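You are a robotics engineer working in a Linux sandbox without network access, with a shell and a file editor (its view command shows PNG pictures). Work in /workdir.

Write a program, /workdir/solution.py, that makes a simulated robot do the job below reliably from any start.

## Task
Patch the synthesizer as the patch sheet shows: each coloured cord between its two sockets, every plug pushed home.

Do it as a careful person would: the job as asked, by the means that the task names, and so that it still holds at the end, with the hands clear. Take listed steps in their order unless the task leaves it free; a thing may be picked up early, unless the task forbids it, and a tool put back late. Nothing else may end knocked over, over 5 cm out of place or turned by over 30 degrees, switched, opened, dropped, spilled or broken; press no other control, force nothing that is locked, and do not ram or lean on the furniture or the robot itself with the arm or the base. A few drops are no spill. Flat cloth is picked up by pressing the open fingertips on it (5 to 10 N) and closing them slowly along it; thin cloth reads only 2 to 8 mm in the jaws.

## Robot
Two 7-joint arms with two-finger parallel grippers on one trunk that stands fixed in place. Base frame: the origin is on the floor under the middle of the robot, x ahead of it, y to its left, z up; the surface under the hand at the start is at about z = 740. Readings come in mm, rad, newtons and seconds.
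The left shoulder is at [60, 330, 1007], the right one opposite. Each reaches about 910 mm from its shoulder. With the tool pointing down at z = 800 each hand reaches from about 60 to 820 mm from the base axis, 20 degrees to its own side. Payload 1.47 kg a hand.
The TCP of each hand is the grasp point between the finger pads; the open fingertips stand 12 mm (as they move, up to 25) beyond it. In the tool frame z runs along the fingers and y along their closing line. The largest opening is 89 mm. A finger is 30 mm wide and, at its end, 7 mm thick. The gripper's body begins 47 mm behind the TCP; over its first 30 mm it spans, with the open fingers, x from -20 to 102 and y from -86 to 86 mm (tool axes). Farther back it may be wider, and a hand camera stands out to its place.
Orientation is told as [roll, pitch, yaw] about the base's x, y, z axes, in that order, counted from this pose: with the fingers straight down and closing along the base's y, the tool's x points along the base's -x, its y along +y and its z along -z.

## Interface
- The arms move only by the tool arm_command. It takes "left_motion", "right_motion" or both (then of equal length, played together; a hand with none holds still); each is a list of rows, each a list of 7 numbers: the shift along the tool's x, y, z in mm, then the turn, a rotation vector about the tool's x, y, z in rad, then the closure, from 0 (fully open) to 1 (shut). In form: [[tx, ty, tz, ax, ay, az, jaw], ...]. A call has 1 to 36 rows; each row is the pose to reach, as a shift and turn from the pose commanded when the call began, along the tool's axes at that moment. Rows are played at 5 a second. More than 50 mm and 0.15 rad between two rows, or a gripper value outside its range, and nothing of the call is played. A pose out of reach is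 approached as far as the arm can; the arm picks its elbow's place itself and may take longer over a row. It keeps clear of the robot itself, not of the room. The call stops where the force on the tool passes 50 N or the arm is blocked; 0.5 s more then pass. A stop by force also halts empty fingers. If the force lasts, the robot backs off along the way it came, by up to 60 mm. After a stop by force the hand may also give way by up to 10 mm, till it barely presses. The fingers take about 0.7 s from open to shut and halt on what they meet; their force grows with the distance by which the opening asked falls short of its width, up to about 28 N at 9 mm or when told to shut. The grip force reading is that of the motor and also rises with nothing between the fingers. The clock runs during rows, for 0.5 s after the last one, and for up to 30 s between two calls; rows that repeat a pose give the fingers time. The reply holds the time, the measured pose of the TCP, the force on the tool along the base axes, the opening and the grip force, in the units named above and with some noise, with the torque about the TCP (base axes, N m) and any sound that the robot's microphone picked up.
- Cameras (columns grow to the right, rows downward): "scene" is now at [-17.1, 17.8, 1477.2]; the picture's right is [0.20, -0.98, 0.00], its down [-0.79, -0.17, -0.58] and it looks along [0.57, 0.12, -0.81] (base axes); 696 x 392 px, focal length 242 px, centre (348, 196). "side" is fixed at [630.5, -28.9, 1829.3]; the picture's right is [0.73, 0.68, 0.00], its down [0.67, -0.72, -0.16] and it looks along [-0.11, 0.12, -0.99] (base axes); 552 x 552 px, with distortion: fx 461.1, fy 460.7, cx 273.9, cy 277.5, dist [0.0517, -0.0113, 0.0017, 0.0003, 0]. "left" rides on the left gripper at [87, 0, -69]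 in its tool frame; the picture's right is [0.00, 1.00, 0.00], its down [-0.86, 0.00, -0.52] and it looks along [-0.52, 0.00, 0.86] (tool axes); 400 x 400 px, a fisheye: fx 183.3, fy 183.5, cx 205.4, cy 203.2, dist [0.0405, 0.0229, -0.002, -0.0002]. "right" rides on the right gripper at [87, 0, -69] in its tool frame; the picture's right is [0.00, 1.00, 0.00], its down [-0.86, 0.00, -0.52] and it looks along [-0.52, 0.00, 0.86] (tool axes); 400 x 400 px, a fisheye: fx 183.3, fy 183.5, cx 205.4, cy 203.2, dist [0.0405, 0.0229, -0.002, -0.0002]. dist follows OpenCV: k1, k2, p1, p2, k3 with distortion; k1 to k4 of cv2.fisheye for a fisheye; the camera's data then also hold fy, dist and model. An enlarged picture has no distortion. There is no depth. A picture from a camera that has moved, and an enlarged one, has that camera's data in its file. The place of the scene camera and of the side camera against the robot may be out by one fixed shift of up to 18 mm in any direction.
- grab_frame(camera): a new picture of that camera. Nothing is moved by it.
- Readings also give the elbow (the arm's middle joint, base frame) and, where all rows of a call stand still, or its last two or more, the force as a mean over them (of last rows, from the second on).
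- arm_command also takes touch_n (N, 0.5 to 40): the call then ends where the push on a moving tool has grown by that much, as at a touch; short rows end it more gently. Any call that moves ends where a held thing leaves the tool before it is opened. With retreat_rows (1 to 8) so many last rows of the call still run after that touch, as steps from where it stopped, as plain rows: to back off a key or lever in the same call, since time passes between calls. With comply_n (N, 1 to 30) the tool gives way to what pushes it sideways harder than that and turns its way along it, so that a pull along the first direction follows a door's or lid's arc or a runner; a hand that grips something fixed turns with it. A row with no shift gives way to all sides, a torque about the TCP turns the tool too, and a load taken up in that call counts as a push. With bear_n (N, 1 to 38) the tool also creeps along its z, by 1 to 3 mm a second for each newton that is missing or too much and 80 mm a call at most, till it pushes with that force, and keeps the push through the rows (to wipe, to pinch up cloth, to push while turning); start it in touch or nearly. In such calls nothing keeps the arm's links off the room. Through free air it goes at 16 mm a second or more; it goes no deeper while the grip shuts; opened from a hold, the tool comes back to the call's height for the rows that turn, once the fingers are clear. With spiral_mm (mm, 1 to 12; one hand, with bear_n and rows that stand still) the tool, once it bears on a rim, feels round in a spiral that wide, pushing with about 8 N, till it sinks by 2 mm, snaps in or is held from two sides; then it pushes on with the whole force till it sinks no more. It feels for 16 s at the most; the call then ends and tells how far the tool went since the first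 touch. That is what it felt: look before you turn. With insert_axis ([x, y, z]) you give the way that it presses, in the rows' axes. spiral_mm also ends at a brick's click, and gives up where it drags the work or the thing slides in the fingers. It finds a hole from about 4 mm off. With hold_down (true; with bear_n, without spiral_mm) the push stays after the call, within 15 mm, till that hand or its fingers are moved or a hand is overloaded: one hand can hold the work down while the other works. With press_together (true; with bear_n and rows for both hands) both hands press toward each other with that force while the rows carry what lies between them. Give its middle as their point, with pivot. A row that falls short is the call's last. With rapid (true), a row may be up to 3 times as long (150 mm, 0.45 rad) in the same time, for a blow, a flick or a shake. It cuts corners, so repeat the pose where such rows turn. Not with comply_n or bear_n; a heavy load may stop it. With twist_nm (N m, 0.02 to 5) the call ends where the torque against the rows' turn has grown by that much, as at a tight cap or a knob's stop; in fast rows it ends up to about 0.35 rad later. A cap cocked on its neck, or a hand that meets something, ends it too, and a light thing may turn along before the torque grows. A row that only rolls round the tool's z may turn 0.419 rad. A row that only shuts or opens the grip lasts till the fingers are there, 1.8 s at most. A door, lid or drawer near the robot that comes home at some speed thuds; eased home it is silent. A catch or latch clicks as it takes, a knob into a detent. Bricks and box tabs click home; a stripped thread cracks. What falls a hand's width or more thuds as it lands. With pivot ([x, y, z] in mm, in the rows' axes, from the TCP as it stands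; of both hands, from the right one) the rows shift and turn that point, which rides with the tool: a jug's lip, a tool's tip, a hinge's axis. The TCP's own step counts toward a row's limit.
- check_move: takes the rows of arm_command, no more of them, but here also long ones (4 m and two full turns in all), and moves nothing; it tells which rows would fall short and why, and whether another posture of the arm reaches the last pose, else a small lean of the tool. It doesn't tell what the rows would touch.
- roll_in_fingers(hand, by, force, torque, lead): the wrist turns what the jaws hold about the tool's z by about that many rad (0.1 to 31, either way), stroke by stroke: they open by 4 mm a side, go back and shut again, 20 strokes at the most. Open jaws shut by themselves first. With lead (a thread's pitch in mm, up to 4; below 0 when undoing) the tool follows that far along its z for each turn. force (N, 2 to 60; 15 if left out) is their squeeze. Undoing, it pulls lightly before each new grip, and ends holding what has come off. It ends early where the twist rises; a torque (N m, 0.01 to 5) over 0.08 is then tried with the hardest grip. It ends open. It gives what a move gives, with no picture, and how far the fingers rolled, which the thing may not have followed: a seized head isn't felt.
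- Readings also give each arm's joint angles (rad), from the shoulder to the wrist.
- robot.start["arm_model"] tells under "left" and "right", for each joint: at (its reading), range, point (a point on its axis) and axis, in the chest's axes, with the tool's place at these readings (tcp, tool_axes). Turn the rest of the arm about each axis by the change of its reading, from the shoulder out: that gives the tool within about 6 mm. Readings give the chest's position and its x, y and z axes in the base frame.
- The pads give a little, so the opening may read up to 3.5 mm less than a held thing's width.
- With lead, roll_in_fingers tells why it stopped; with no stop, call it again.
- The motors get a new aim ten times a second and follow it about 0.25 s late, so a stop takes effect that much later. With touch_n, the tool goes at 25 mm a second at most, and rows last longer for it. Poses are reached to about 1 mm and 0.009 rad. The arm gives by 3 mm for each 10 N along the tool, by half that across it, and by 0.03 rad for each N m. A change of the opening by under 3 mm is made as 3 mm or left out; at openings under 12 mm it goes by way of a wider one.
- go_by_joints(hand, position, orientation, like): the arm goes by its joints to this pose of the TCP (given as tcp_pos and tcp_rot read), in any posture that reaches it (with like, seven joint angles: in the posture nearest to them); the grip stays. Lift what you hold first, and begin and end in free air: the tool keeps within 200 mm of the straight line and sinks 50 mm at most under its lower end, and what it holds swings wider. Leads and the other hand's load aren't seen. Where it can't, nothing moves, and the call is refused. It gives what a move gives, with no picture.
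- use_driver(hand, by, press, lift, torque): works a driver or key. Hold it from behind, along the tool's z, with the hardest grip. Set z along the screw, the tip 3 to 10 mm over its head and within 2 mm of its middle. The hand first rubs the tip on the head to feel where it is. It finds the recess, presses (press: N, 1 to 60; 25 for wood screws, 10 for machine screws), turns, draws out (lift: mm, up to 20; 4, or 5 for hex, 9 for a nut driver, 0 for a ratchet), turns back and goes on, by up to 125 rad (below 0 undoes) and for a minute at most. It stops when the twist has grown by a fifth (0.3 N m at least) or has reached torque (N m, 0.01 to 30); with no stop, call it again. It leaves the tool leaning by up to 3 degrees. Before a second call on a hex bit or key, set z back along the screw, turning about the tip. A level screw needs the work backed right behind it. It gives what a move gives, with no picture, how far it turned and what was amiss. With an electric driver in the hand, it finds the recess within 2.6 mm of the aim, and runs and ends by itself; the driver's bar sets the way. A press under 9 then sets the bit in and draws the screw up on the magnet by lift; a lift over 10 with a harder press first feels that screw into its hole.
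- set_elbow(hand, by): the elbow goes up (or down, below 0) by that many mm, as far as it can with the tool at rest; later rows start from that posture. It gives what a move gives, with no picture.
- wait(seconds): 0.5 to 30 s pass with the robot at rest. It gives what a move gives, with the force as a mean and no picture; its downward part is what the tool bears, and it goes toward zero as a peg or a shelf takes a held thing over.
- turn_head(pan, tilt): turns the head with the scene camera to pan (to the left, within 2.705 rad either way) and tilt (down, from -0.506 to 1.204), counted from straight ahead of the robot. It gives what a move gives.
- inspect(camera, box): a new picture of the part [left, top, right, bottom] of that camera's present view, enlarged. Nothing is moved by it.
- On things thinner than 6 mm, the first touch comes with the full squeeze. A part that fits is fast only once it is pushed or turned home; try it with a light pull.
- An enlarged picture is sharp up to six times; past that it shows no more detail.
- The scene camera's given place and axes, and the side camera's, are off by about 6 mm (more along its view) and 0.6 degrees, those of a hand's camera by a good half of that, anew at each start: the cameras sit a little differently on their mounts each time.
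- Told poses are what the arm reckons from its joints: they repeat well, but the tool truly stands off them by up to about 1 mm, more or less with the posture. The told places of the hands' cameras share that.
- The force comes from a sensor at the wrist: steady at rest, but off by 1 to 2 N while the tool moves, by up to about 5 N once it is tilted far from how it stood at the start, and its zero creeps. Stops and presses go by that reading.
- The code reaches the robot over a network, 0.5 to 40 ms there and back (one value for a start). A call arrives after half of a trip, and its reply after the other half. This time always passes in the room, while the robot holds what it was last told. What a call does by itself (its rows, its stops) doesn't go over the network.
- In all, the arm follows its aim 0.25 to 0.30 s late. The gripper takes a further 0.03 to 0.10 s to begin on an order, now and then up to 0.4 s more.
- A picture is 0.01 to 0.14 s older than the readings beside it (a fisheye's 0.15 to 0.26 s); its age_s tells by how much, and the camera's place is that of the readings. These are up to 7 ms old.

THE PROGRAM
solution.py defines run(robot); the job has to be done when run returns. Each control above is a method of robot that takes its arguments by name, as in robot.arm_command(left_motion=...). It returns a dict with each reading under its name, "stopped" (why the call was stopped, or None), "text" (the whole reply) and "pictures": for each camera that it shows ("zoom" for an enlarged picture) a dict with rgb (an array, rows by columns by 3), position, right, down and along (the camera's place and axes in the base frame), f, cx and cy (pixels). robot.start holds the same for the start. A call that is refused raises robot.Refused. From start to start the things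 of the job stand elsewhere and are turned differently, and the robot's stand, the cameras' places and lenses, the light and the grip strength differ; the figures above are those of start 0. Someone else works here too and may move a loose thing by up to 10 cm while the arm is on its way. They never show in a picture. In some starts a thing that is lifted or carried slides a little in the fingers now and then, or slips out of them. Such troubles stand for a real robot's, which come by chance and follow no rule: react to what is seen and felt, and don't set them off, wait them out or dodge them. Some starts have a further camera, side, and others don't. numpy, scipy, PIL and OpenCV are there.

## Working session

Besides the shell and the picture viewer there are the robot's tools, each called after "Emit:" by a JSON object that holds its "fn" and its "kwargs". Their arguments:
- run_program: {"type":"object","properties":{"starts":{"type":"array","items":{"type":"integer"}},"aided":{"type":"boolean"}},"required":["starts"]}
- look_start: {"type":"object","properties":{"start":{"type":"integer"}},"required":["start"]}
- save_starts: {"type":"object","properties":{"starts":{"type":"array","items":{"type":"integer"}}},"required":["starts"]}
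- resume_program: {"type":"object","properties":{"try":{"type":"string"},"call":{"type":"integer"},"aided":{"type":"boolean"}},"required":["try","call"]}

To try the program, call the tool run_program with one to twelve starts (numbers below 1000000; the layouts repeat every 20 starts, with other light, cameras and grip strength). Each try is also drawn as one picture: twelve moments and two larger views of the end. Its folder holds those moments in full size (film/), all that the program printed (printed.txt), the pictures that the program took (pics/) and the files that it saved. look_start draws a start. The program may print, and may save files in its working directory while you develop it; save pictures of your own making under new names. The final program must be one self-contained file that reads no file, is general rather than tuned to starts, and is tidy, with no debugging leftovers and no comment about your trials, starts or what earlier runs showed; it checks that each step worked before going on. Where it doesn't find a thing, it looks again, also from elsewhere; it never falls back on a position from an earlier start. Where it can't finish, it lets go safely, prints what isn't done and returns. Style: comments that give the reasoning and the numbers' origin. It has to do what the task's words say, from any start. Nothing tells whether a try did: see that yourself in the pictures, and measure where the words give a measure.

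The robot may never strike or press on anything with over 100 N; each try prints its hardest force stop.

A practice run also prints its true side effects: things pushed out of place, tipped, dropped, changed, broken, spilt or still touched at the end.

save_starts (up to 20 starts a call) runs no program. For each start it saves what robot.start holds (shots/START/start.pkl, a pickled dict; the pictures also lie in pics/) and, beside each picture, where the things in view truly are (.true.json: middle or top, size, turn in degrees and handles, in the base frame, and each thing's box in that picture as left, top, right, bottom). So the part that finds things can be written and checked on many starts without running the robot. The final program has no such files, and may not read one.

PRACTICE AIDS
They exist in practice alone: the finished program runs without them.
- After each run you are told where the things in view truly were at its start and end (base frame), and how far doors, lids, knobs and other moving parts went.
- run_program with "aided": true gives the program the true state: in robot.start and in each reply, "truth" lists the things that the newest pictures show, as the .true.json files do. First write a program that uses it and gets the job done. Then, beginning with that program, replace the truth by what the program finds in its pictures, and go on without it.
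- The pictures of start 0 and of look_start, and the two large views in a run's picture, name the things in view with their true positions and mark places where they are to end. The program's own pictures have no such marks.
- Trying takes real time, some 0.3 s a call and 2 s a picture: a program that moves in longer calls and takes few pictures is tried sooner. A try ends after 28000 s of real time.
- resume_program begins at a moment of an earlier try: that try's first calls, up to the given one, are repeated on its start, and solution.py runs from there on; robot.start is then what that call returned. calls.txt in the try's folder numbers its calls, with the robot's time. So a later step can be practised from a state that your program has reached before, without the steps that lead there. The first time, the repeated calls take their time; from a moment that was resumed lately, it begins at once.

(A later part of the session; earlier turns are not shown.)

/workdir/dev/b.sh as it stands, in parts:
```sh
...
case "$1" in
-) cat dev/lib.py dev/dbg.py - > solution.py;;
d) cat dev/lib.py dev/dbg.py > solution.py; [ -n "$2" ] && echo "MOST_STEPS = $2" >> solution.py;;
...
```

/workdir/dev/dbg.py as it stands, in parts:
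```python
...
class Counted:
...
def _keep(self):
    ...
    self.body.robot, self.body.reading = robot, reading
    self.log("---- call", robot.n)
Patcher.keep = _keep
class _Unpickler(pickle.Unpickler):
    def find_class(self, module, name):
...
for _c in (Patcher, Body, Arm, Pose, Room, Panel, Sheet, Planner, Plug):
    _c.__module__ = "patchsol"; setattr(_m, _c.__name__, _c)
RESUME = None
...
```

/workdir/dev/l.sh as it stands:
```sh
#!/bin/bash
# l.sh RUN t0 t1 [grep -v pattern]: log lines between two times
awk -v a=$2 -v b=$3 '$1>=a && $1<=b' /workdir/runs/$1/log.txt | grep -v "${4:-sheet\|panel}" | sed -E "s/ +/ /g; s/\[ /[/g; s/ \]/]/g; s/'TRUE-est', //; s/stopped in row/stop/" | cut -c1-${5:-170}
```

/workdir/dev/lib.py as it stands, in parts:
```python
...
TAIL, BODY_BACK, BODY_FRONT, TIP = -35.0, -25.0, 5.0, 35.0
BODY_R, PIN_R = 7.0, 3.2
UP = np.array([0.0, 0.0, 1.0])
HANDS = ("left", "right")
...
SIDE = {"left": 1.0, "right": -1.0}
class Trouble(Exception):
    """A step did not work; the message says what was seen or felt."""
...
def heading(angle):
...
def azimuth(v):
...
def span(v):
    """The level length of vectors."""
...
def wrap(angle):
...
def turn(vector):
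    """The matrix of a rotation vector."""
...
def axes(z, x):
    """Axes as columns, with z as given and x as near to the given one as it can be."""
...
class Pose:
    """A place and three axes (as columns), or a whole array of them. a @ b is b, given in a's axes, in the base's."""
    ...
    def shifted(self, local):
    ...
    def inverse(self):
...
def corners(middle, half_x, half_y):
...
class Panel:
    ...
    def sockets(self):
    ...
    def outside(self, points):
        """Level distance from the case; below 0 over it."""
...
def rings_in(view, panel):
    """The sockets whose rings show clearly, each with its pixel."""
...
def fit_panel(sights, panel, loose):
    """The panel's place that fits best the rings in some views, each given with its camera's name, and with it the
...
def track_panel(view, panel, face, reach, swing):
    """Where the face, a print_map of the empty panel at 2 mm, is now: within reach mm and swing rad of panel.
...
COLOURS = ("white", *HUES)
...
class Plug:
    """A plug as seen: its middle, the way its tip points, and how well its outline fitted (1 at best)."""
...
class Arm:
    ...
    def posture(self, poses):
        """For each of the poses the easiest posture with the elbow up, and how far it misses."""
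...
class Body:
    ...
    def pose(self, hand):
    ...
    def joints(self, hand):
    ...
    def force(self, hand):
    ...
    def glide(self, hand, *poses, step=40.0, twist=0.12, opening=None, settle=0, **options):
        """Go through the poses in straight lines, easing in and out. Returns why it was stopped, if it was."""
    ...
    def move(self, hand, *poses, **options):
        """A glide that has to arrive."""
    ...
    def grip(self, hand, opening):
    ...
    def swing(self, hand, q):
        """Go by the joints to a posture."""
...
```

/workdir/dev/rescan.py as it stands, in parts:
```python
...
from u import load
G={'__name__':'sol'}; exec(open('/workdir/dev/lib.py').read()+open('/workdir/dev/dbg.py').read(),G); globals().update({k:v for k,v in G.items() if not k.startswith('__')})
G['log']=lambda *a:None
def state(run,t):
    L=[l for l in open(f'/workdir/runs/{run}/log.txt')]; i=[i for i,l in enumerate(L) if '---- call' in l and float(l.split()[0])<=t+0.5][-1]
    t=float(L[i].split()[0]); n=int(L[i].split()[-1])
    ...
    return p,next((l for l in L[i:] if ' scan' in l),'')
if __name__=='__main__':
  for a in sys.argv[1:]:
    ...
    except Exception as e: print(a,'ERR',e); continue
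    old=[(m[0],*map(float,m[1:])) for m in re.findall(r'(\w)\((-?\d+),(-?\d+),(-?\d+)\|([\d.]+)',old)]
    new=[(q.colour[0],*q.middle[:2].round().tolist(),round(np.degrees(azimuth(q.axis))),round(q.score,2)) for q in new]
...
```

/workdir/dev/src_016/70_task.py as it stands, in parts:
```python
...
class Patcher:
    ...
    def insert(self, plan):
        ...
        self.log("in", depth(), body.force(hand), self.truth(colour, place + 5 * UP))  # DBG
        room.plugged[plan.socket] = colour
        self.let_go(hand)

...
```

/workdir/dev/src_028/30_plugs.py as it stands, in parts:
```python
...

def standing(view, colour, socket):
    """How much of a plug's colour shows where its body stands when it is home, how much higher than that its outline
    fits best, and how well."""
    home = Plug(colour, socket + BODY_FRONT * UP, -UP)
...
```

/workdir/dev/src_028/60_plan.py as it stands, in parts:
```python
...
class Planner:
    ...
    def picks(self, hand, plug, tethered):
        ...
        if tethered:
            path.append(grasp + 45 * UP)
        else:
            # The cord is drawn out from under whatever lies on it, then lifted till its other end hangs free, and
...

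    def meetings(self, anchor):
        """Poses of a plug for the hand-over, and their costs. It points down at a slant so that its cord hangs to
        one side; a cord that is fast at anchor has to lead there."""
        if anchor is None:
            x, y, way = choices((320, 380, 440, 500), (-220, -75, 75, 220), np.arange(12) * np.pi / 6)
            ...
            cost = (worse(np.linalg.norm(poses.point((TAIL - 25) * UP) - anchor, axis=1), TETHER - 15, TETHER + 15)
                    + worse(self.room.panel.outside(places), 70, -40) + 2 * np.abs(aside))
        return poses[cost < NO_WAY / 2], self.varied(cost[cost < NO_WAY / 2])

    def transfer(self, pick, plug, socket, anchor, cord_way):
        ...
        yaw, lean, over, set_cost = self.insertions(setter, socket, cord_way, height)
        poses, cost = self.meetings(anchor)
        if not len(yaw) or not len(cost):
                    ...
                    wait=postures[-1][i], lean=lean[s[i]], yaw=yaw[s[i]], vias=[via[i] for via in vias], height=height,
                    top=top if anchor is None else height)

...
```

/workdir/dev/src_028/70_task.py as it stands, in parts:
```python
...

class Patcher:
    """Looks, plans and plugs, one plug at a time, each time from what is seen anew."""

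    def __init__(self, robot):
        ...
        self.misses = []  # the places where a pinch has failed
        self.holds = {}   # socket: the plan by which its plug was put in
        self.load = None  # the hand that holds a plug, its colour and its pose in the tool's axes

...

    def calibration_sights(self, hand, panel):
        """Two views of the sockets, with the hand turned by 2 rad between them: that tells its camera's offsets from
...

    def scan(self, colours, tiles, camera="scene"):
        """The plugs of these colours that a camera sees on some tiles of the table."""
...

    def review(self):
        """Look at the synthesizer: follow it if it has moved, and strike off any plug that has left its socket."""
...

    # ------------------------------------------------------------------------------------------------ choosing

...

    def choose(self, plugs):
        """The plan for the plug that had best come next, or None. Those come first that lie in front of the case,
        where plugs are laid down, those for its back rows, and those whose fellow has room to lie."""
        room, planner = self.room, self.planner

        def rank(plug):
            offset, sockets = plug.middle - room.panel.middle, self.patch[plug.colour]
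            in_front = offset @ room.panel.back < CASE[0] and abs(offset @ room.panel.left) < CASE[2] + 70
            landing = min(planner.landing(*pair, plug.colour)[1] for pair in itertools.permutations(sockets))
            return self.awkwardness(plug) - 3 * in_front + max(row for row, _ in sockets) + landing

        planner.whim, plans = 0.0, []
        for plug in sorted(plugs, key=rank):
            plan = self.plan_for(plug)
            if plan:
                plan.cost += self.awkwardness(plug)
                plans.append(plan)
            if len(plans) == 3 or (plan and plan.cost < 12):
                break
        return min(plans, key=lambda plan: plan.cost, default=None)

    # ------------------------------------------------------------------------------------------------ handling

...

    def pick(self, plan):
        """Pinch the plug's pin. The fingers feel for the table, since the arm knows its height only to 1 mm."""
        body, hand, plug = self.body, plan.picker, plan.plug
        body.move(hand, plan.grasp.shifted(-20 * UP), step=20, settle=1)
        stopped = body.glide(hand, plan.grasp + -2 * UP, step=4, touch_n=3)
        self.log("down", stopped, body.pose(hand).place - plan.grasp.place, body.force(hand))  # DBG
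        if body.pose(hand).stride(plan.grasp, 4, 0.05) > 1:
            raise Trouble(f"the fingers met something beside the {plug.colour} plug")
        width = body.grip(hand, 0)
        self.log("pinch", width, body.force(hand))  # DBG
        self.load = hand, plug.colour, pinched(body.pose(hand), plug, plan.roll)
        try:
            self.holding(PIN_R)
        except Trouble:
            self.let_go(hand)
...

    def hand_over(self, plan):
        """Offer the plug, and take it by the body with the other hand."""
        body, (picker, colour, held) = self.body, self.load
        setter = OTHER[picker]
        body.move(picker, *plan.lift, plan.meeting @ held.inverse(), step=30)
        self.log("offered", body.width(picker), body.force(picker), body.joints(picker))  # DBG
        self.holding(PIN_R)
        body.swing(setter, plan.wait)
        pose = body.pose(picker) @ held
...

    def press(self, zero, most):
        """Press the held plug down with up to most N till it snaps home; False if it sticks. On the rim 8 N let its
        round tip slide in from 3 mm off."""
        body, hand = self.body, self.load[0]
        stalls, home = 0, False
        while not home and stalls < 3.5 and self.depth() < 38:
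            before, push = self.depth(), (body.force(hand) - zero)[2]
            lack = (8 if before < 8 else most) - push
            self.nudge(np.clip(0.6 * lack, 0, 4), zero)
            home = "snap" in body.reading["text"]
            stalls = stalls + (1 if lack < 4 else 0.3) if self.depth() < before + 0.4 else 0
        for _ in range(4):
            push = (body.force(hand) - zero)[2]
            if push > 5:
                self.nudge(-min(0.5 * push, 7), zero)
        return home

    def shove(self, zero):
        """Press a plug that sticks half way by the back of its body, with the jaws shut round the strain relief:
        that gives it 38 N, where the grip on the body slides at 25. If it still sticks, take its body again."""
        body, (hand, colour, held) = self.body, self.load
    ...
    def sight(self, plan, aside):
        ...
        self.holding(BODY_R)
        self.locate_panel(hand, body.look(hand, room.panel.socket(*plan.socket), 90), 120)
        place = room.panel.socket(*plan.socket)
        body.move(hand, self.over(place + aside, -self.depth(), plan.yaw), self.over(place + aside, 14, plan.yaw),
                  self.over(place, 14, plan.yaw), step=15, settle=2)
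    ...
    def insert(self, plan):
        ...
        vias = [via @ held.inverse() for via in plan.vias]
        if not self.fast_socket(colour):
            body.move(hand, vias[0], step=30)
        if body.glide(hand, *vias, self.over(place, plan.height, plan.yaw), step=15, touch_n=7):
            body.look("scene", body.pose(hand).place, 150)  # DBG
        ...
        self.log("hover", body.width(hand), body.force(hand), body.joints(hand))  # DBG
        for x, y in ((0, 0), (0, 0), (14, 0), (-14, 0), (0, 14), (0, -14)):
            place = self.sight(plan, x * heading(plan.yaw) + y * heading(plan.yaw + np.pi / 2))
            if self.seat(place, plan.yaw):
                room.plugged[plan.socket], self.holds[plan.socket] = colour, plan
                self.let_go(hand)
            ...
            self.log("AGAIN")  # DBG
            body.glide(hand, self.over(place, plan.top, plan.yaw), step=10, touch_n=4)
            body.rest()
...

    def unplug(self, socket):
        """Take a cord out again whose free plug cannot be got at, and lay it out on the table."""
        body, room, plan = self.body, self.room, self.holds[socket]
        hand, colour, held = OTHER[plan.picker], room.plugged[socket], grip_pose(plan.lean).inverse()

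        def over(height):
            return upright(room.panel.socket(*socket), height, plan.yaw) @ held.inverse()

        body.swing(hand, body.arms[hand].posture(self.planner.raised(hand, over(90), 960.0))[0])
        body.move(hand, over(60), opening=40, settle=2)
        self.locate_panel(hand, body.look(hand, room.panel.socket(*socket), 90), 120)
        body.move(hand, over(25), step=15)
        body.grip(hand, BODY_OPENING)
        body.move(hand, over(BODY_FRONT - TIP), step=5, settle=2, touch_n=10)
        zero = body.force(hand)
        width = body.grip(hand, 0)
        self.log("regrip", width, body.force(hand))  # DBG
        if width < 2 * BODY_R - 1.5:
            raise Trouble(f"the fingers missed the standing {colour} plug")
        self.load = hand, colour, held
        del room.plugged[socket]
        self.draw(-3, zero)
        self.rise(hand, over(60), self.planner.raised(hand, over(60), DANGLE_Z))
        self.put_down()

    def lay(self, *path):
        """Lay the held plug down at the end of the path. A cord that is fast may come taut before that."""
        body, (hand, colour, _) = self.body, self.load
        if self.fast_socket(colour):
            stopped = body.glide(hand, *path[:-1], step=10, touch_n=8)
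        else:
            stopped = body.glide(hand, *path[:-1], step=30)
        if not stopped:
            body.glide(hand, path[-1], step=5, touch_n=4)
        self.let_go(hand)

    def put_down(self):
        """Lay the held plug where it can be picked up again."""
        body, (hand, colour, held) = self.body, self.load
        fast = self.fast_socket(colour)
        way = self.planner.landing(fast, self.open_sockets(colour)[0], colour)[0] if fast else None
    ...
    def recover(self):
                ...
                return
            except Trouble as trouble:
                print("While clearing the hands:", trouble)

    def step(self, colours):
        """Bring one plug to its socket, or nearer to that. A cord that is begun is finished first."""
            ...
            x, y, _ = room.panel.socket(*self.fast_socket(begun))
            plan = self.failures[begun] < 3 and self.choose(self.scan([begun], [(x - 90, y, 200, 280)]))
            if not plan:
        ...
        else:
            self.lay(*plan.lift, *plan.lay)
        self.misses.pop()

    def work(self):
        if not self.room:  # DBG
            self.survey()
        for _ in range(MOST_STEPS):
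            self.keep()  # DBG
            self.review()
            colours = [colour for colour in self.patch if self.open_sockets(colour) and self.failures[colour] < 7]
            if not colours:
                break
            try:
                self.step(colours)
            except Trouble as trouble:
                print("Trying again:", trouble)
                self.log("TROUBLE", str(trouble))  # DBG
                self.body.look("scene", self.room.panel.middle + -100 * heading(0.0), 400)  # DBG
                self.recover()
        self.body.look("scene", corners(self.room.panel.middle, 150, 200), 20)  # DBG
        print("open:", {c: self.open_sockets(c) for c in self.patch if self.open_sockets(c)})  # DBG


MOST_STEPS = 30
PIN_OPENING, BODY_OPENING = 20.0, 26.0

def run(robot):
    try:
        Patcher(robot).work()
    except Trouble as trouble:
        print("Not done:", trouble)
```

View /workdir/dev/a.png

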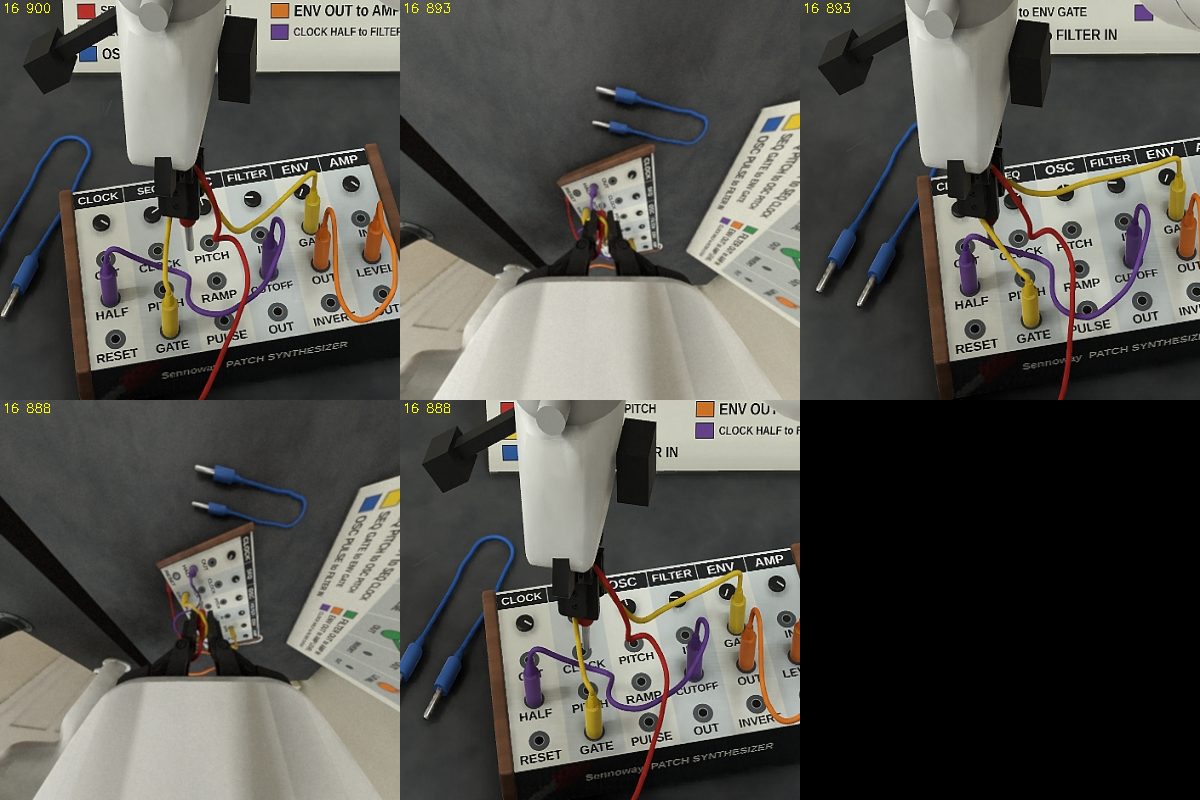

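```bash
cd /workdir && python3 - <<'E'
import re
p='src/70_task.py'; s=open(p).read()
def rep(a,b,n=1):
    global s
    assert s.count(a)==n,(s.count(a),a)
    s=s.replace(a,b)
def between(a,b,new):
    global s
    i=s.index(a); j=s.index(b,i); s=s[:i]+new+s[j:]

rep("        self.holds = {}   # socket: the plan by which its plug was put in\n","")
between("    def calibration_sights(","    def scan(",'''    def overlook(self, hand, target, height):
        """Take a hand to three poses over a target, turned by 1 rad each; it leans outward for the reach."""
        body, arm = self.body, self.body.arms[hand]
        out = azimuth(target - arm.shoulder)
        lean = np.interp(span(target - arm.shoulder), (500, 800), (0.15, 0.55))
        frames = turn(-lean * heading(out + np.pi / 2)) @ axes(-UP, heading(out + np.array([1.0, -1.0, 0.0])))
        poses = Pose(target, frames).shifted(-height * UP)
        body.swing(hand, arm.posture(poses[0])[0])
        for i in range(3):
            body.glide(hand, poses[i], twist=0.3, settle=2)
            yield

    def calibration_sights(self, hand, panel):
        """Two views of the sockets with the hand turned between them: that tells its camera's offsets from the
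        panel's."""
        sights = []
        for _ in self.overlook(hand, panel.socket(2, 2.5 - SIDE[hand]), 160):
            view = self.body.look(hand, panel.sockets(), 40)
            seen, match = track_panel(view, panel, self.face, 120, 0.3)
            rings = rings_in(view, seen) if match > 0.12 else {}
            if len(rings) >= 6:
                sights.append((hand, view, rings))
            if len(sights) == 2:
                break
        self.park(hand)
        return sights

    def locate_panel(self, reach=120):
        """Follow the synthesizer if it has moved by up to reach. Gives the picture, or None if it is not seen. Only
        the head's camera sees enough of the face to tell one column from the next. The face matches by 0.5 or more,
        an arm in the way leaves half of that, and anything else reaches 0.1."""
        room = self.room
        view = self.body.look("scene", corners(room.panel.middle, reach + 50, reach + 130), 0)
        seen, match = track_panel(view, room.panel, self.face, reach, 0.4)
        moved = np.abs(seen.sockets() - room.panel.sockets()).max()
        self.log("track", match, moved)  # DBG
        if match < 0.22:
            return None
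        if moved > 9:  # the tracking itself is good to 6 mm at the outer sockets
            room.panel = seen
        self.refine_panel("scene", view)
        return view

    def refine_panel(self, camera, view):
        rings = rings_in(view, self.room.panel)
        if len(rings) >= 5:
            self.room.panel = fit_panel([(camera, view, rings)], self.room.panel, {})[0]

''')
between("    def review(self):","    # ------------------------------------------------------------------------------------------------ choosing",'''    def deserted(self, socket):
        """Whether a socket is empty as seen from above, from three sides. The fingertips stay over the loops."""
        place, colour = self.room.panel.socket(*socket), self.room.plugged[socket]
        hand = min(HANDS, key=lambda hand: self.planner.reach(hand, place))
        empty = all(vacant(self.body.look(hand, place, 50), colour, place) for _ in self.overlook(hand, place, 200))
        self.park(hand)
        self.log("deserted", colour, socket, empty)  # DBG
        return empty

    def review(self):
        """Look at the synthesizer: follow it if it has moved, and strike off any plug that has left its socket.
        From the head, one plug can hide another altogether, so a hand takes a second look."""
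        room = self.room
        view = self.locate_panel() or self.locate_panel(300)
        if not view:
            raise Trouble("the synthesizer is no longer seen")
        for socket, colour in list(room.plugged.items()):
            if vacant(view, colour, room.panel.socket(*socket)) and self.deserted(socket):
                print(f"A {colour} plug has left its socket.")
                self.log("LEFT", colour, socket)  # DBG
                del room.plugged[socket]

''')
between("    def choose(self, plugs):","    # ------------------------------------------------------------------------------------------------ handling",'''    def choose(self, plugs):
        """The plan for the plug that had best come next, or None. Standing plugs bar the way to the rows behind them,
        and a cord lies over the sockets between its ends; so the back rows come first, and then the short cords."""

        def rank(plug):
            first, second = self.patch[plug.colour]
            length = span(self.room.panel.socket(*first) - self.room.panel.socket(*second))
            return 25 * max(first[0], second[0]) + length / 10 + self.awkwardness(plug)

        plans = []
        for plug in sorted(plugs, key=rank):
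            if len(plans) == 4 or any(plan.cost < rank(plug) + 10 for plan in plans):
                break
            plan = self.plan_for(plug)
            if plan:
                plan.cost += rank(plug)
                plans.append(plan)
        return min(plans, key=lambda plan: plan.cost, default=None)

''')
between("    def pick(self, plan):","        width = body.grip(hand, 0)\n        self.log(\"pinch\"",'''    def pick(self, plan):
        """Pinch the plug's pin. The fingers feel for the table, since the arm knows its height only to 1 mm; if one
        of them lands on a pin or cord that lies beside it, they try again a little to either side."""
        body, hand, plug = self.body, plan.picker, plan.plug
        for aside in (0, 5, -5):
            grasp = plan.grasp.shifted([0, aside, 0])
            body.move(hand, body.pose(hand).shifted(-abs(aside) * UP), grasp.shifted(-20 * UP), step=20, settle=1)
            stopped = body.glide(hand, grasp + -2 * UP, step=4, touch_n=3)
            self.log("down", stopped, body.pose(hand).place - grasp.place, body.force(hand))  # DBG
            if body.pose(hand).place[2] < grasp.place[2] + 2:
                break
        else:
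            raise Trouble(f"the fingers met something beside the {plug.colour} plug")
''')
rep('''    def hand_over(self, plan):
''','''    def lift(self, plan, *path):
        """Lift the pinched plug and go on along the path. If its cord holds it back, it is put where it lay."""
        body, (hand, colour, _) = self.body, self.load
        if body.glide(hand, *plan.lift, *path, step=15, touch_n=TUG):
            if body.width(hand) > PIN_R:
                self.lay(plan.grasp + 45 * UP, plan.grasp)
            raise Trouble(f"the {colour} plug could not be carried off")
        self.holding(PIN_R)

    def hand_over(self, plan):
''')
rep('''        body.move(picker, *plan.lift, plan.meeting @ held.inverse(), step=30)
        self.log("offered", body.width(picker), body.force(picker), body.joints(picker))  # DBG
        self.holding(PIN_R)
''','''        self.lift(plan, plan.meeting @ held.inverse())
        self.log("offered", body.width(picker), body.force(picker), body.joints(picker))  # DBG
''')
between("    def press(self, zero, most):","    def shove(",'''    def press(self, zero, most):
        """Press the held plug down with up to most N till it has snapped and sinks no more; False if it sticks. On
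        the rim, 8 N let its round tip slide in from 3 mm off. A cord under its shoulder stops it at 26 mm; from 34 N
        on that cord is squashed till the plug snaps, but it springs back as the push ends."""
        body, hand = self.body, self.load[0]
        stalls, snapped = 0, False
        while stalls < 3.5 and self.depth() < 38:
            before, push = self.depth(), (body.force(hand) - zero)[2]
            lack = min(most, 8 if before < 8 else 20 if snapped else 31 if before > 24 else most) - push
            self.nudge(np.clip(0.6 * lack, 0, 4), zero)
            stalls = 0 if self.depth() > before + 0.4 else stalls + (2 if snapped else 1 if lack < 4 else 0.3)
            snapped = snapped or "snap" in body.reading["text"]
        deepest = self.depth()
        for _ in range(5):
            push = (body.force(hand) - zero)[2]
            if push > 5:
                self.nudge(-min(0.5 * push, 7), zero)
        return snapped and self.depth() > deepest - 1

''')
rep('''        self.locate_panel(hand, body.look(hand, room.panel.socket(*plan.socket), 90), 120)
        place = room.panel.socket(*plan.socket)
''','''        self.locate_panel()
        self.refine_panel(hand, body.look(hand, room.panel.socket(*plan.socket), 90))
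        place = room.panel.socket(*plan.socket)
''')
rep('''        if not self.fast_socket(colour):
            body.move(hand, vias[0], step=30)
''','')
rep("room.plugged[plan.socket], self.holds[plan.socket] = colour, plan","room.plugged[plan.socket] = colour")
rep("body.glide(hand, self.over(place, plan.top, plan.yaw), step=10, touch_n=4)","body.glide(hand, self.over(place, plan.top, plan.yaw), step=10, touch_n=5)")
between("    def unplug(self, socket):","    def put_down(",'''    def unplug(self, socket):
        """Take a cord out again whose free plug cannot be got at, and lay it out on the table. Another cord may lie
        over the plug and stop the fingers, or get between the jaws; the next try then comes from another side."""
        body, room, planner, colour = self.body, self.room, self.planner, self.room.plugged[socket]
        planner.whim = 3.0 * min(self.failures[colour] - 1, 3)
        hand, yaw, lean = planner.extraction(socket)
        held = grip_pose(lean).inverse()

        def over(height):
            return upright(room.panel.socket(*socket), height, yaw) @ held.inverse()

        body.swing(hand, body.arms[hand].posture(planner.raised(hand, over(120), 990.0))[0])
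        body.move(hand, over(60), opening=40, settle=2)
        self.refine_panel(hand, body.look(hand, room.panel.socket(*socket), 90))
        body.move(hand, over(25), step=15)
        body.grip(hand, BODY_OPENING)
        body.move(hand, over(BODY_FRONT - TIP), step=5, settle=2, touch_n=10)
        zero = body.force(hand)
        width = body.grip(hand, 0)
        self.log("regrip", width, body.force(hand))  # DBG
        if width < 2 * BODY_R - 1.5:
            raise Trouble(f"the fingers missed the standing {colour} plug")
        self.load = hand, colour, held
        del room.plugged[socket]
        self.draw(-3, zero)
        if body.glide(hand, over(60), planner.raised(hand, over(60), DANGLE_Z), step=10, touch_n=6):
            body.move(hand, over(60), step=15)
            if self.seat(room.panel.socket(*socket), yaw):
                room.plugged[socket] = colour
                self.let_go(hand)
            raise Trouble(f"the {colour} plug is held back by a cord")
        self.put_down()

    def lay(self, *path):
        """Lay the held plug down at the end of the path, or let it go where its cord comes taut."""
        body, hand = self.body, self.load[0]
        if not body.glide(hand, *path[:-1], step=15, touch_n=TUG):
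            body.glide(hand, path[-1], step=5, touch_n=4)
        self.let_go(hand)

''')
rep('''            except Trouble as trouble:
                print("While clearing the hands:", trouble)
''','''            except Trouble as trouble:
                print("While clearing the hands:", trouble)
        raise Trouble("the hands could not be cleared")
''')
rep("            self.lay(*plan.lift, *plan.lay)\n","            self.lift(plan)\n            self.lay(*plan.lay)\n")
between("    def work(self):","MOST_STEPS = 30",'''    def work(self):
        if not self.room:  # DBG
            self.survey()
        for steps_left in range(MOST_STEPS, -1, -1):
            self.keep()  # DBG
            self.review()
            colours = [colour for colour in self.patch if self.open_sockets(colour) and self.failures[colour] < 8]
            if not colours or not steps_left:
                return
            try:
                self.step(colours)
            except Trouble as trouble:
                print("Trying again:", trouble)
                self.log("TROUBLE", str(trouble))  # DBG
                self.body.look("scene", self.room.panel.middle + -100 * heading(0.0), 400)  # DBG
                self.recover()


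''')
s=s[:s.index("MOST_STEPS = 30")]+'''def run(robot):
    patcher = Patcher(robot)
    try:
        patcher.work()
    except Trouble as trouble:
        print("Giving up:", trouble)
    patcher.report()
'''
rep('''    def work(self):
''','''    def report(self):
        missing = [colour for colour in self.patch if self.open_sockets(colour)]
        if missing or not self.patch:
            print("Not patched:", ", ".join(missing) or "any cord")
        else:
            print(f"All {len(self.patch)} cords are patched.")

    def work(self):
''')
rep('''the job

class Patcher:''','''the job

MOST_STEPS = 32  # 14 plugs, and as many steps again for what goes wrong
PIN_OPENING, BODY_OPENING = 20.0, 26.0
# A carried plug's cord may pull with 9 N: the reading drifts by 5 as the hand tilts, and 18 drag the synthesizer.
TUG = 9


class Patcher:''')
open(p,'w').write(s)

p='src/30_plugs.py'; s=open(p).read()
s=s[:s.index("\n\ndef standing(")]+"\n\n"
open(p,'w').write(s)

p='src/60_plan.py'; s=open(p).read()
rep("            path.append(grasp + 45 * UP)\n        else:","            path.append(grasp + 80 * UP)\n        else:")
rep('''    def meetings(self, anchor):
        """Poses of a plug for the hand-over, and their costs. It points down at a slant so that its cord hangs to
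        one side; a cord that is fast at anchor has to lead there."""
''','''    def extraction(self, socket):
        """The hand, yaw and lean with which to take hold of a standing plug."""
        colour = self.room.plugged.pop(socket)  # the fingers need not keep clear of this one
        options = [(cost, hand, yaw, lean) for hand in HANDS
                   for yaw, lean, _, cost in zip(*self.insertions(hand, socket, self.room.panel.yaw + np.pi, 60))]
        self.room.plugged[socket] = colour
        if not options:
            raise Trouble(f"no hand reaches the standing {colour} plug")
        return min(options)[1:]

    def meetings(self, plug, anchor):
        """Poses of a plug for the hand-over, and their costs. It points down at a slant so that its cord hangs to
        one side. A cord that is fast at anchor has to lead there, without being swept through the standing plugs."""
''')
rep('''                    + worse(self.room.panel.outside(places), 70, -40) + 2 * np.abs(aside))
''','''                    + worse(self.room.panel.outside(places), 70, -40) + 2 * np.abs(aside)
                    + worse(np.abs(wrap(around - azimuth(plug.middle - anchor))), 0.8, 3.0))
''')
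rep("self.meetings(anchor)","self.meetings(plug, anchor)")
rep("top=top if anchor is None else height)","top=60.0 if anchor is None else height)") if False else None
open(p,'w').write(s)

p='dev/dbg.py'; s=open(p).read()
rep('''        print("Not done:", trouble)''','''        print("Giving up:", trouble)
    if p.room: p.body.look("scene", corners(p.room.panel.middle, 150, 200), 20)
    p.report()''')
open(p,'w').write(s)
E
grep -n "plan.top\|top=" src/*.py; dev/b.sh d; python3 -m pyflakes dev/lib.py 2>&1 | head
```

```text
src/60_plan.py:266:                    top=top if anchor is None else height)
src/70_task.py:476:            body.glide(hand, self.over(place, plan.top, plan.yaw), step=10, touch_n=5)
python3.13: No module named pyflakes
```

```bash
cd /workdir && python3 - <<'E'
p='src/70_task.py'; s=open(p).read()
def rep(a,b,n=1):
    global s
    assert s.count(a)==n,(s.count(a),a)
    s=s.replace(a,b)
rep("        for x, y in ((0, 0), (0, 0), (14, 0), (-14, 0), (0, 14), (0, -14)):\n","        for attempt, (x, y) in enumerate(((0, 0), (0, 0), (16, 0), (-16, 0), (0, 16), (0, -16))):\n")
rep("            body.glide(hand, self.over(place, plan.top, plan.yaw), step=10, touch_n=5)\n","""            # Lifted higher than 60 mm, a cord's first plug drags the other one toward the case; that is a last resort.
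            height = plan.top if attempt > 1 else max(plan.height, 60)
            body.glide(hand, self.over(place, height, plan.yaw), step=10, touch_n=5)
""")
open(p,'w').write(s)
E
dev/b.sh d
cat > dev/t21.py <<'E'
"""t21.py LAYOUTS: plan the whole job offline from the first scan of an earlier run"""
import sys,glob,re,time,numpy as np; sys.path.insert(0,'/workdir/dev')
G={'__name__':'sol'}; exec(open('/workdir/dev/lib.py').read()+open('/workdir/dev/dbg.py').read(),G); globals().update({k:v for k,v in G.items() if not k.startswith('__')})
G['log']=lambda *a:None
def first(s):
    d=sorted(glob.glob(f'/workdir/runs/02[48]_start{s}'))[-1]; L=open(d+'/log.txt').read().split('\n')
    n=[int(l.split()[-1]) for l in L if '---- call' in l]
    p=G['_Unpickler'](open(f'{d}/state_{n[1]}.pkl','rb')).load(); p.room.plugged={}; p.failures.clear(); p.misses=[]
    sc=next(l for l in L if ' scan' in l); full={c[0]:c for c in COLOURS}
    return p,[Plug(full[m[0]],[float(m[1]),float(m[2]),747],heading(np.radians(float(m[3]))),float(m[4])) for m in re.findall(r'(\w)\((-?\d+),(-?\d+),(-?\d+)\|([\d.]+)',sc)]
def rk(p,pl):
    a,b=p.patch[pl.colour]; return 25*max(a[0],b[0])+span(p.room.panel.socket(*a)-p.room.panel.socket(*b))/10
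if __name__=='__main__':
  for s in map(int,sys.argv[1:]):
    p,plugs=first(s); R=p.room; out=[]; t=time.time()
    for _ in range(20):
        todo=[q for q in plugs if p.open_sockets(q.colour)]
        if not todo: break
        plan=p.choose(todo)
        if not plan: out.append('NONE'); break
        c=plan.plug.colour; out.append('%s%s%s:%.0f'%(c[0],'%d%d'%plan.socket if plan.socket else 'lay',plan.picker[0].upper(),plan.cost-rk(p,plan.plug)))
        R.litter[c]=np.empty((0,2))
        if not plan.socket:
            pl=plan.lay[-1]@pinched(plan.grasp,plan.plug,0.0); plugs=[q for q in plugs if q.colour!=c]+[Plug(c,pl.place*[1,1,0]+747*UP,heading(azimuth(pl.z)),1)]; p.failures[c]+=1; continue
        p.failures[c]=0; place=R.panel.socket(*plan.socket); way=azimuth(plan.vias[0].place-place); R.plugged[plan.socket]=c
        q=Plug(c,place*[1,1,0]+(190 if plan.height<40 else 165)*heading(way)+747*UP,heading(way),1)
        plan=p.choose([q]); out[-1]+='(%.0f)'%np.degrees(wrap(way-np.pi))
        out.append('%s:%.0f |'%(plan.picker[0].upper() if plan.socket else 'LAY',plan.cost-rk(p,q)) if plan else 'NONE |')
        R.plugged[p.open_sockets(c)[0]]=c
    print(s,' '.join(out),'%.0fs'%(time.time()-t),flush=True)
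E
cd dev; export OMP_NUM_THREADS=1 OPENBLAS_NUM_THREADS=1; (timeout 560 python3 t21.py 11 5 9 17 19 0 1 2 3 4 > o1.txt 2>&1 &) ; timeout 560 python3 t21.py 6 7 8 10 12 13 14 15 16 18 > o2.txt 2>&1; sleep 5; cat o1.txt o2.txt
```

```text
11 w01R:10(-10) R:14 | o14R:3(-20) L:5 | r11L:7(-10) R:5 | p13L:4(-20) L:5 | b22L:3(10) L:6 | g23L:3(0) L:6 | y21R:3(-10) R:4 | 29s
5 w01R:9(0) L:8 | o14R:5(0) R:5 | r11L:5(10) R:2 | p13L:4(0) L:6 | b22L:3(30) L:6 | g23L:2(20) L:6 | y21R:3(10) R:4 | 51s
9 w01R:16(-10) L:5 | o14R:6(-10) R:7 | r11L:3(0) L:6 | p13L:4(-10) L:3 | b22L:10(20) L:5 | g23L:3(10) L:5 | y21R:3(0) R:6 | 48s
17 w01R:13(-20) L:6 | o14R:4(-20) R:5 | r11L:5(-10) L:7 | p13L:4(-20) L:5 | b22L:2(10) L:6 | g23L:3(-10) L:5 | y21R:2(-10) R:6 | 31s
19 w01R:15(10) L:5 | r11L:4(10) L:5 | olayR:15 o14L:15(-10) L:14 | p10L:3(20) L:12 | b22L:5(10) L:4 | g23L:5(0) L:5 | y21R:5(10) L:6 | 32s
0 w00R:22(-130) L:6 | o14R:3(0) R:3 | r11L:5(10) L:5 | p10L:3(0) R:2 | b22R:2(30) L:5 | g23L:4(10) L:5 | y21R:4(10) L:5 | 21s
1 w00R:9(-40) R:6 | r11L:4(20) L:5 | o14R:5(10) R:4 | p10L:3(10) R:2 | b22R:3(40) L:6 | g23L:4(20) L:5 | y21R:3(10) L:5 | 19s
6 w00R:11(-30) L:8 | o14R:6(-10) L:7 | r11L:4(10) L:4 | p13L:3(0) L:3 | b22L:2(20) L:5 | g23L:2(10) L:5 | y21R:3(10) L:5 | 20s
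7 w00R:16(-40) L:11 | o14R:3(10) R:2 | r11L:3(20) R:2 | p13L:3(10) R:8 | g23L:3(20) L:5 | y21R:2(20) R:2 | b22L:32(40) L:6 | 39s
8 w00R:4(-50) R:9 | o14R:5(0) R:6 | r11L:3(0) L:4 | p10L:3(0) R:2 | b22L:2(30) L:5 | g23L:2(20) L:6 | y21R:3(10) L:5 | 28s
10 w00R:14(-110) L:6 | o14R:4(-10) L:8 | r11L:4(0) L:4 | p10L:3(-10) R:3 | b22L:2(20) L:5 | g23L:3(10) L:5 | y21R:2(0) L:5 | 26s
12 w00R:7(-50) L:9 | o14R:5(0) R:6 | r11L:4(10) L:5 | p13L:3(0) L:2 | b22L:6(30) L:5 | g23L:2(20) L:5 | y21R:3(10) L:6 | 30s
13 w00R:14(-50) L:4 | o15R:4(0) L:2 | r11L:3(10) R:2 | p13L:3(0) L:3 | b22L:3(30) L:6 | g23L:6(20) L:6 | y21R:8(20) R:3 | 27s
14 w00R:10(-50) L:9 | o14R:3(-10) R:2 | r11L:3(0) R:3 | p13L:4(-10) L:3 | b22L:7(20) L:5 | g23L:3(10) L:5 | y21R:2(0) L:7 | 19s
15 w00R:8(-30) R:4 | o14R:5(0) L:7 | r11L:5(20) L:5 | p13L:3(10) L:3 | b22L:2(30) L:5 | g23L:3(20) L:6 | y21R:4(20) L:5 | 14s
16 w00R:19(-120) L:4 | o14R:3(10) R:4 | r11L:3(20) L:5 | p10L:3(10) L:7 | b22L:2(40) L:6 | g23L:2(20) L:5 | y21R:4(20) L:6 | 18s
18 w01R:13(-10) L:5 | o15L:5(-10) L:2 | r11L:3(0) L:5 | p13L:3(-10) L:3 | b22L:3(20) L:5 | g23L:2(10) L:5 | y21R:2(0) L:7 | 23s
```

```bash
cd /workdir && cat dev/o1.txt | tail -3; sed -i 's/\[(x - 90, y, 200, 280)\]/[(x - 50, y, 240, 280)]/' src/70_task.py && dev/b.sh - <<'E'
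def run(robot):
    p = Patcher(Counted(robot, 0))
    p.survey(); p.review()
    p.step(list(p.patch)); p.review()
    s = list(p.room.plugged)[0]
    print(s, p.deserted(s))
    c = p.room.plugged[s]
    p.failures[c] += 1
    p.unplug(s)
    p.room.plugged[s] = c
    p.review()
    print(p.room.plugged)
    p.body.look("scene", p.room.panel.middle + -100 * heading(0.0), 400)
    p.report()
E
```

```text
2 w00R:11(0) R:4 | o14R:3(0) R:2 | r11L:3(10) R:2 | p13L:3(0) L:3 | g23L:2(20) L:5 | b22L:16(30) L:5 | y21R:4(10) R:2 | 27s
3 w01R:9(-10) L:6 | o14R:3(-10) R:4 | r11L:5(0) R:3 | p13L:5(-10) L:4 | b22L:2(20) L:5 | g23L:3(10) L:5 | y21R:2(0) R:3 | 32s
4 w00R:20(-30) R:5 | o14R:3(10) R:2 | r11L:3(20) L:5 | p13L:4(10) L:3 | b22R:3(40) L:7 | g23L:3(20) L:5 | y21R:4(10) L:5 | 20s
```

Emit:
{"fn": "run_program", "kwargs": {"starts": [0,11], "aided": true}}

```text
start 0: the program ran to its end; ended at 269 s after 116 calls; force stops 0; side effects: none; picture: runs/029_start0/film.png
truly, at the start (base frame, mm): white patch cord middle [671.0, -214.0, 743.0]; white patch plug middle [569.0, -189.0, 747.0], turned -93.0 degrees; white patch plug middle [567.0, -229.0, 747.0], turned -93.0 degrees; red patch cord middle [502.0, 272.0, 743.0]; red patch plug middle [398.0, 284.0, 747.0], turned -85.0 degrees; red patch plug middle [402.0, 245.0, 747.0], turned -86.0 degrees; yellow patch cord middle [500.0, -306.0, 743.0]; yellow patch plug middle [407.0, -260.0, 747.0], turned -105.0 degrees; yellow patch plug middle [396.0, -298.0, 747.0], turned -105.0 degrees; blue patch cord middle [511.0, 201.0, 743.0]; blue patch plug middle [407.0, 195.0, 747.0], turned -76.0 degrees; blue patch plug middle [416.0, 157.0, 747.0], turned -76.0 degrees; green patch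 cord middle [484.0, 529.0, 743.0]; green patch plug middle [391.0, 482.0, 747.0], turned -52.0 degrees; green patch plug middle [416.0, 451.0, 747.0], turned -52.0 degrees; orange patch cord middle [729.0, -279.0, 743.0]
truly, at the end (base frame, mm): white patch cord middle [392.0, -62.0, 751.0]; white patch plug middle [380.0, 48.0, 747.0], turned -156.0 degrees; white patch plug middle [349.0, -77.0, 747.0], turned 41.0 degrees; red patch cord middle [502.0, 272.0, 743.0]; red patch plug middle [398.0, 284.0, 747.0], turned -85.0 degrees; red patch plug middle [402.0, 245.0, 747.0], turned -86.0 degrees; yellow patch cord middle [500.0, -306.0, 743.0]; yellow patch plug middle [407.0, -260.0, 747.0], turned -105.0 degrees; yellow patch plug middle [396.0, -298.0, 747.0], turned -105.0 degrees; blue patch cord middle [511.0, 201.0, 743.0]; blue patch plug middle [407.0, 195.0, 747.0], turned -76.0 degrees; blue patch plug middle [416.0, 157.0, 747.0], turned -76.0 degrees; green patch cord middle [484.0, 529.0, 743.0]; green patch plug middle [391.0, 482.0, 747.0], turned -52.0 degrees; green patch plug middle [416.0, 451.0, 747.0], turned -52.0 degrees; orange patch cord middle [729.0, -279.0, 743.0]
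(0, 0) False
A white plug has left its socket.
{}
Not patched: white, red, orange, yellow, green, blue, purple

start 11: the program ran to its end; ended at 241 s after 112 calls; force stops 0; side effects: none; picture: runs/029_start11/film.png
truly, at the start (base frame, mm): white patch cord middle [739.0, -193.0, 743.0]; white patch plug middle [635.0, -191.0, 747.0], turned -80.0 degrees; white patch plug middle [641.0, -230.0, 747.0], turned -80.0 degrees; red patch cord middle [852.0, 341.0, 743.0]; red patch plug middle [748.0, 332.0, 747.0], turned -73.0 degrees; red patch plug middle [759.0, 294.0, 747.0], turned -73.0 degrees; yellow patch cord middle [606.0, -407.0, 743.0]; yellow patch plug middle [517.0, -352.0, 747.0], turned -111.0 degrees; yellow patch plug middle [503.0, -390.0, 747.0], turned -111.0 degrees; blue patch cord middle [690.0, 244.0, 743.0]; blue patch plug middle [594.0, 286.0, 747.0], turned -103.0 degrees; blue patch plug middle [585.0, 247.0, 747.0], turned -103.0 degrees; green patch cord middle [599.0, 416.0, 743.0]; green patch plug middle [503.0, 375.0, 747.0], turned -56.0 degrees; green patch plug middle [525.0, 343.0, 747.0], turned -56.0 degrees; orange patch cord middle [712.0, -328.0, 743.0]
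truly, at the end (base frame, mm): white patch cord middle [472.0, -1.0, 751.0]; white patch plug middle [478.0, 127.0, 747.0], turned -169.0 degrees; white patch plug middle [393.0, -69.0, 747.0], turned 2.0 degrees; red patch cord middle [852.0, 341.0, 743.0]; red patch plug middle [748.0, 332.0, 747.0], turned -73.0 degrees; red patch plug middle [759.0, 294.0, 747.0], turned -73.0 degrees; yellow patch cord middle [606.0, -407.0, 743.0]; yellow patch plug middle [517.0, -352.0, 747.0], turned -111.0 degrees; yellow patch plug middle [503.0, -390.0, 747.0], turned -111.0 degrees; blue patch cord middle [690.0, 244.0, 743.0]; blue patch plug middle [594.0, 286.0, 747.0], turned -103.0 degrees; blue patch plug middle [585.0, 247.0, 747.0], turned -103.0 degrees; green patch cord middle [599.0, 416.0, 743.0]; green patch plug middle [503.0, 375.0, 747.0], turned -56.0 degrees; green patch plug middle [525.0, 343.0, 747.0], turned -56.0 degrees; orange patch cord middle [712.0, -328.0, 743.0]
(0, 1) False
A white plug has left its socket.
{}
Not patched: white, red, orange, yellow, green, blue, purple
```

```bash
cd /workdir; dev/l.sh 029_start0 30 160 'note' 120 | tail -22; grep track runs/029_start11/log.txt | tr '\n' ';'; dev/b.sh d
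```

```text
 61.9 pinch 6.4 [0.2 0.3 0.2]
 87.2 offered 6.4 [-1.4 -0.6 1.7] [0.88 0.2 -0.91 2.43 1.24 2.02 -2.12]
 91.7 offer seen [0.43 0.89 0.98] [-0.01 -0.02 1.] 0.93 ([0.9, 0.1, 0.1], 29.0, 34)
 94.9 grip 13.6 [-0.1 0.3 0.] [-1.4 -0.6 1.6]
 138.0 hover 13.6 [0.6 -0.3 0.] [0.55 0.37 -0.11 1.83 -0.13 0.89 -1.92]
 138.0 track 0.73 0.0
 140.7 ring [-0.23 0.22 0.04]
 142.1 aligned [0.7 -0.3 0.3] ([0.6, 0.5, 0.3], 64.0, 1)
 144.6 feel 0 0 None 9.92 [0.7 -0.2 0.5]
 145.8 nudge 4.0 11.42 [-1.6 0.9 4.]
 146.9 nudge 4.0 12.72 [-2. 1.5 7.3]
 148.1 nudge 4.0 17.91 [-0.8 0. 5.2]
 149.2 nudge 4.0 18.51 [-1.9 0.8 10.2]
 150.3 nudge 4.0 19.31 [-4.1 1.6 15.2]
 151.5 nudge 4.0 20.5 [-2.5 1.5 18.7]
 152.6 nudge 1.98 20.7 [-3.2 1.7 20.6]
 153.8 nudge 0.84 20.89 [-2.3 1.6 21.6]
 154.9 nudge 0.24 23.18 [1.7 -0.7 16.8]
 156.1 nudge 3.12 26.98 [0.5 -0.6 16.8]
 157.2 nudge 3.12 29.98 [0.5 -0.6 16.8]
 158.3 nudge 1.92 30.58 [-0.6 -0.2 18.9]
 159.4 nudge 0.66 30.58 [-1.1 0.1 20.1]
  31.9 track 0.83 0.0; 115.3 track 0.79 0.0; 148.9 track 0.78 2.47; 226.4 track 0.82 2.47;
```

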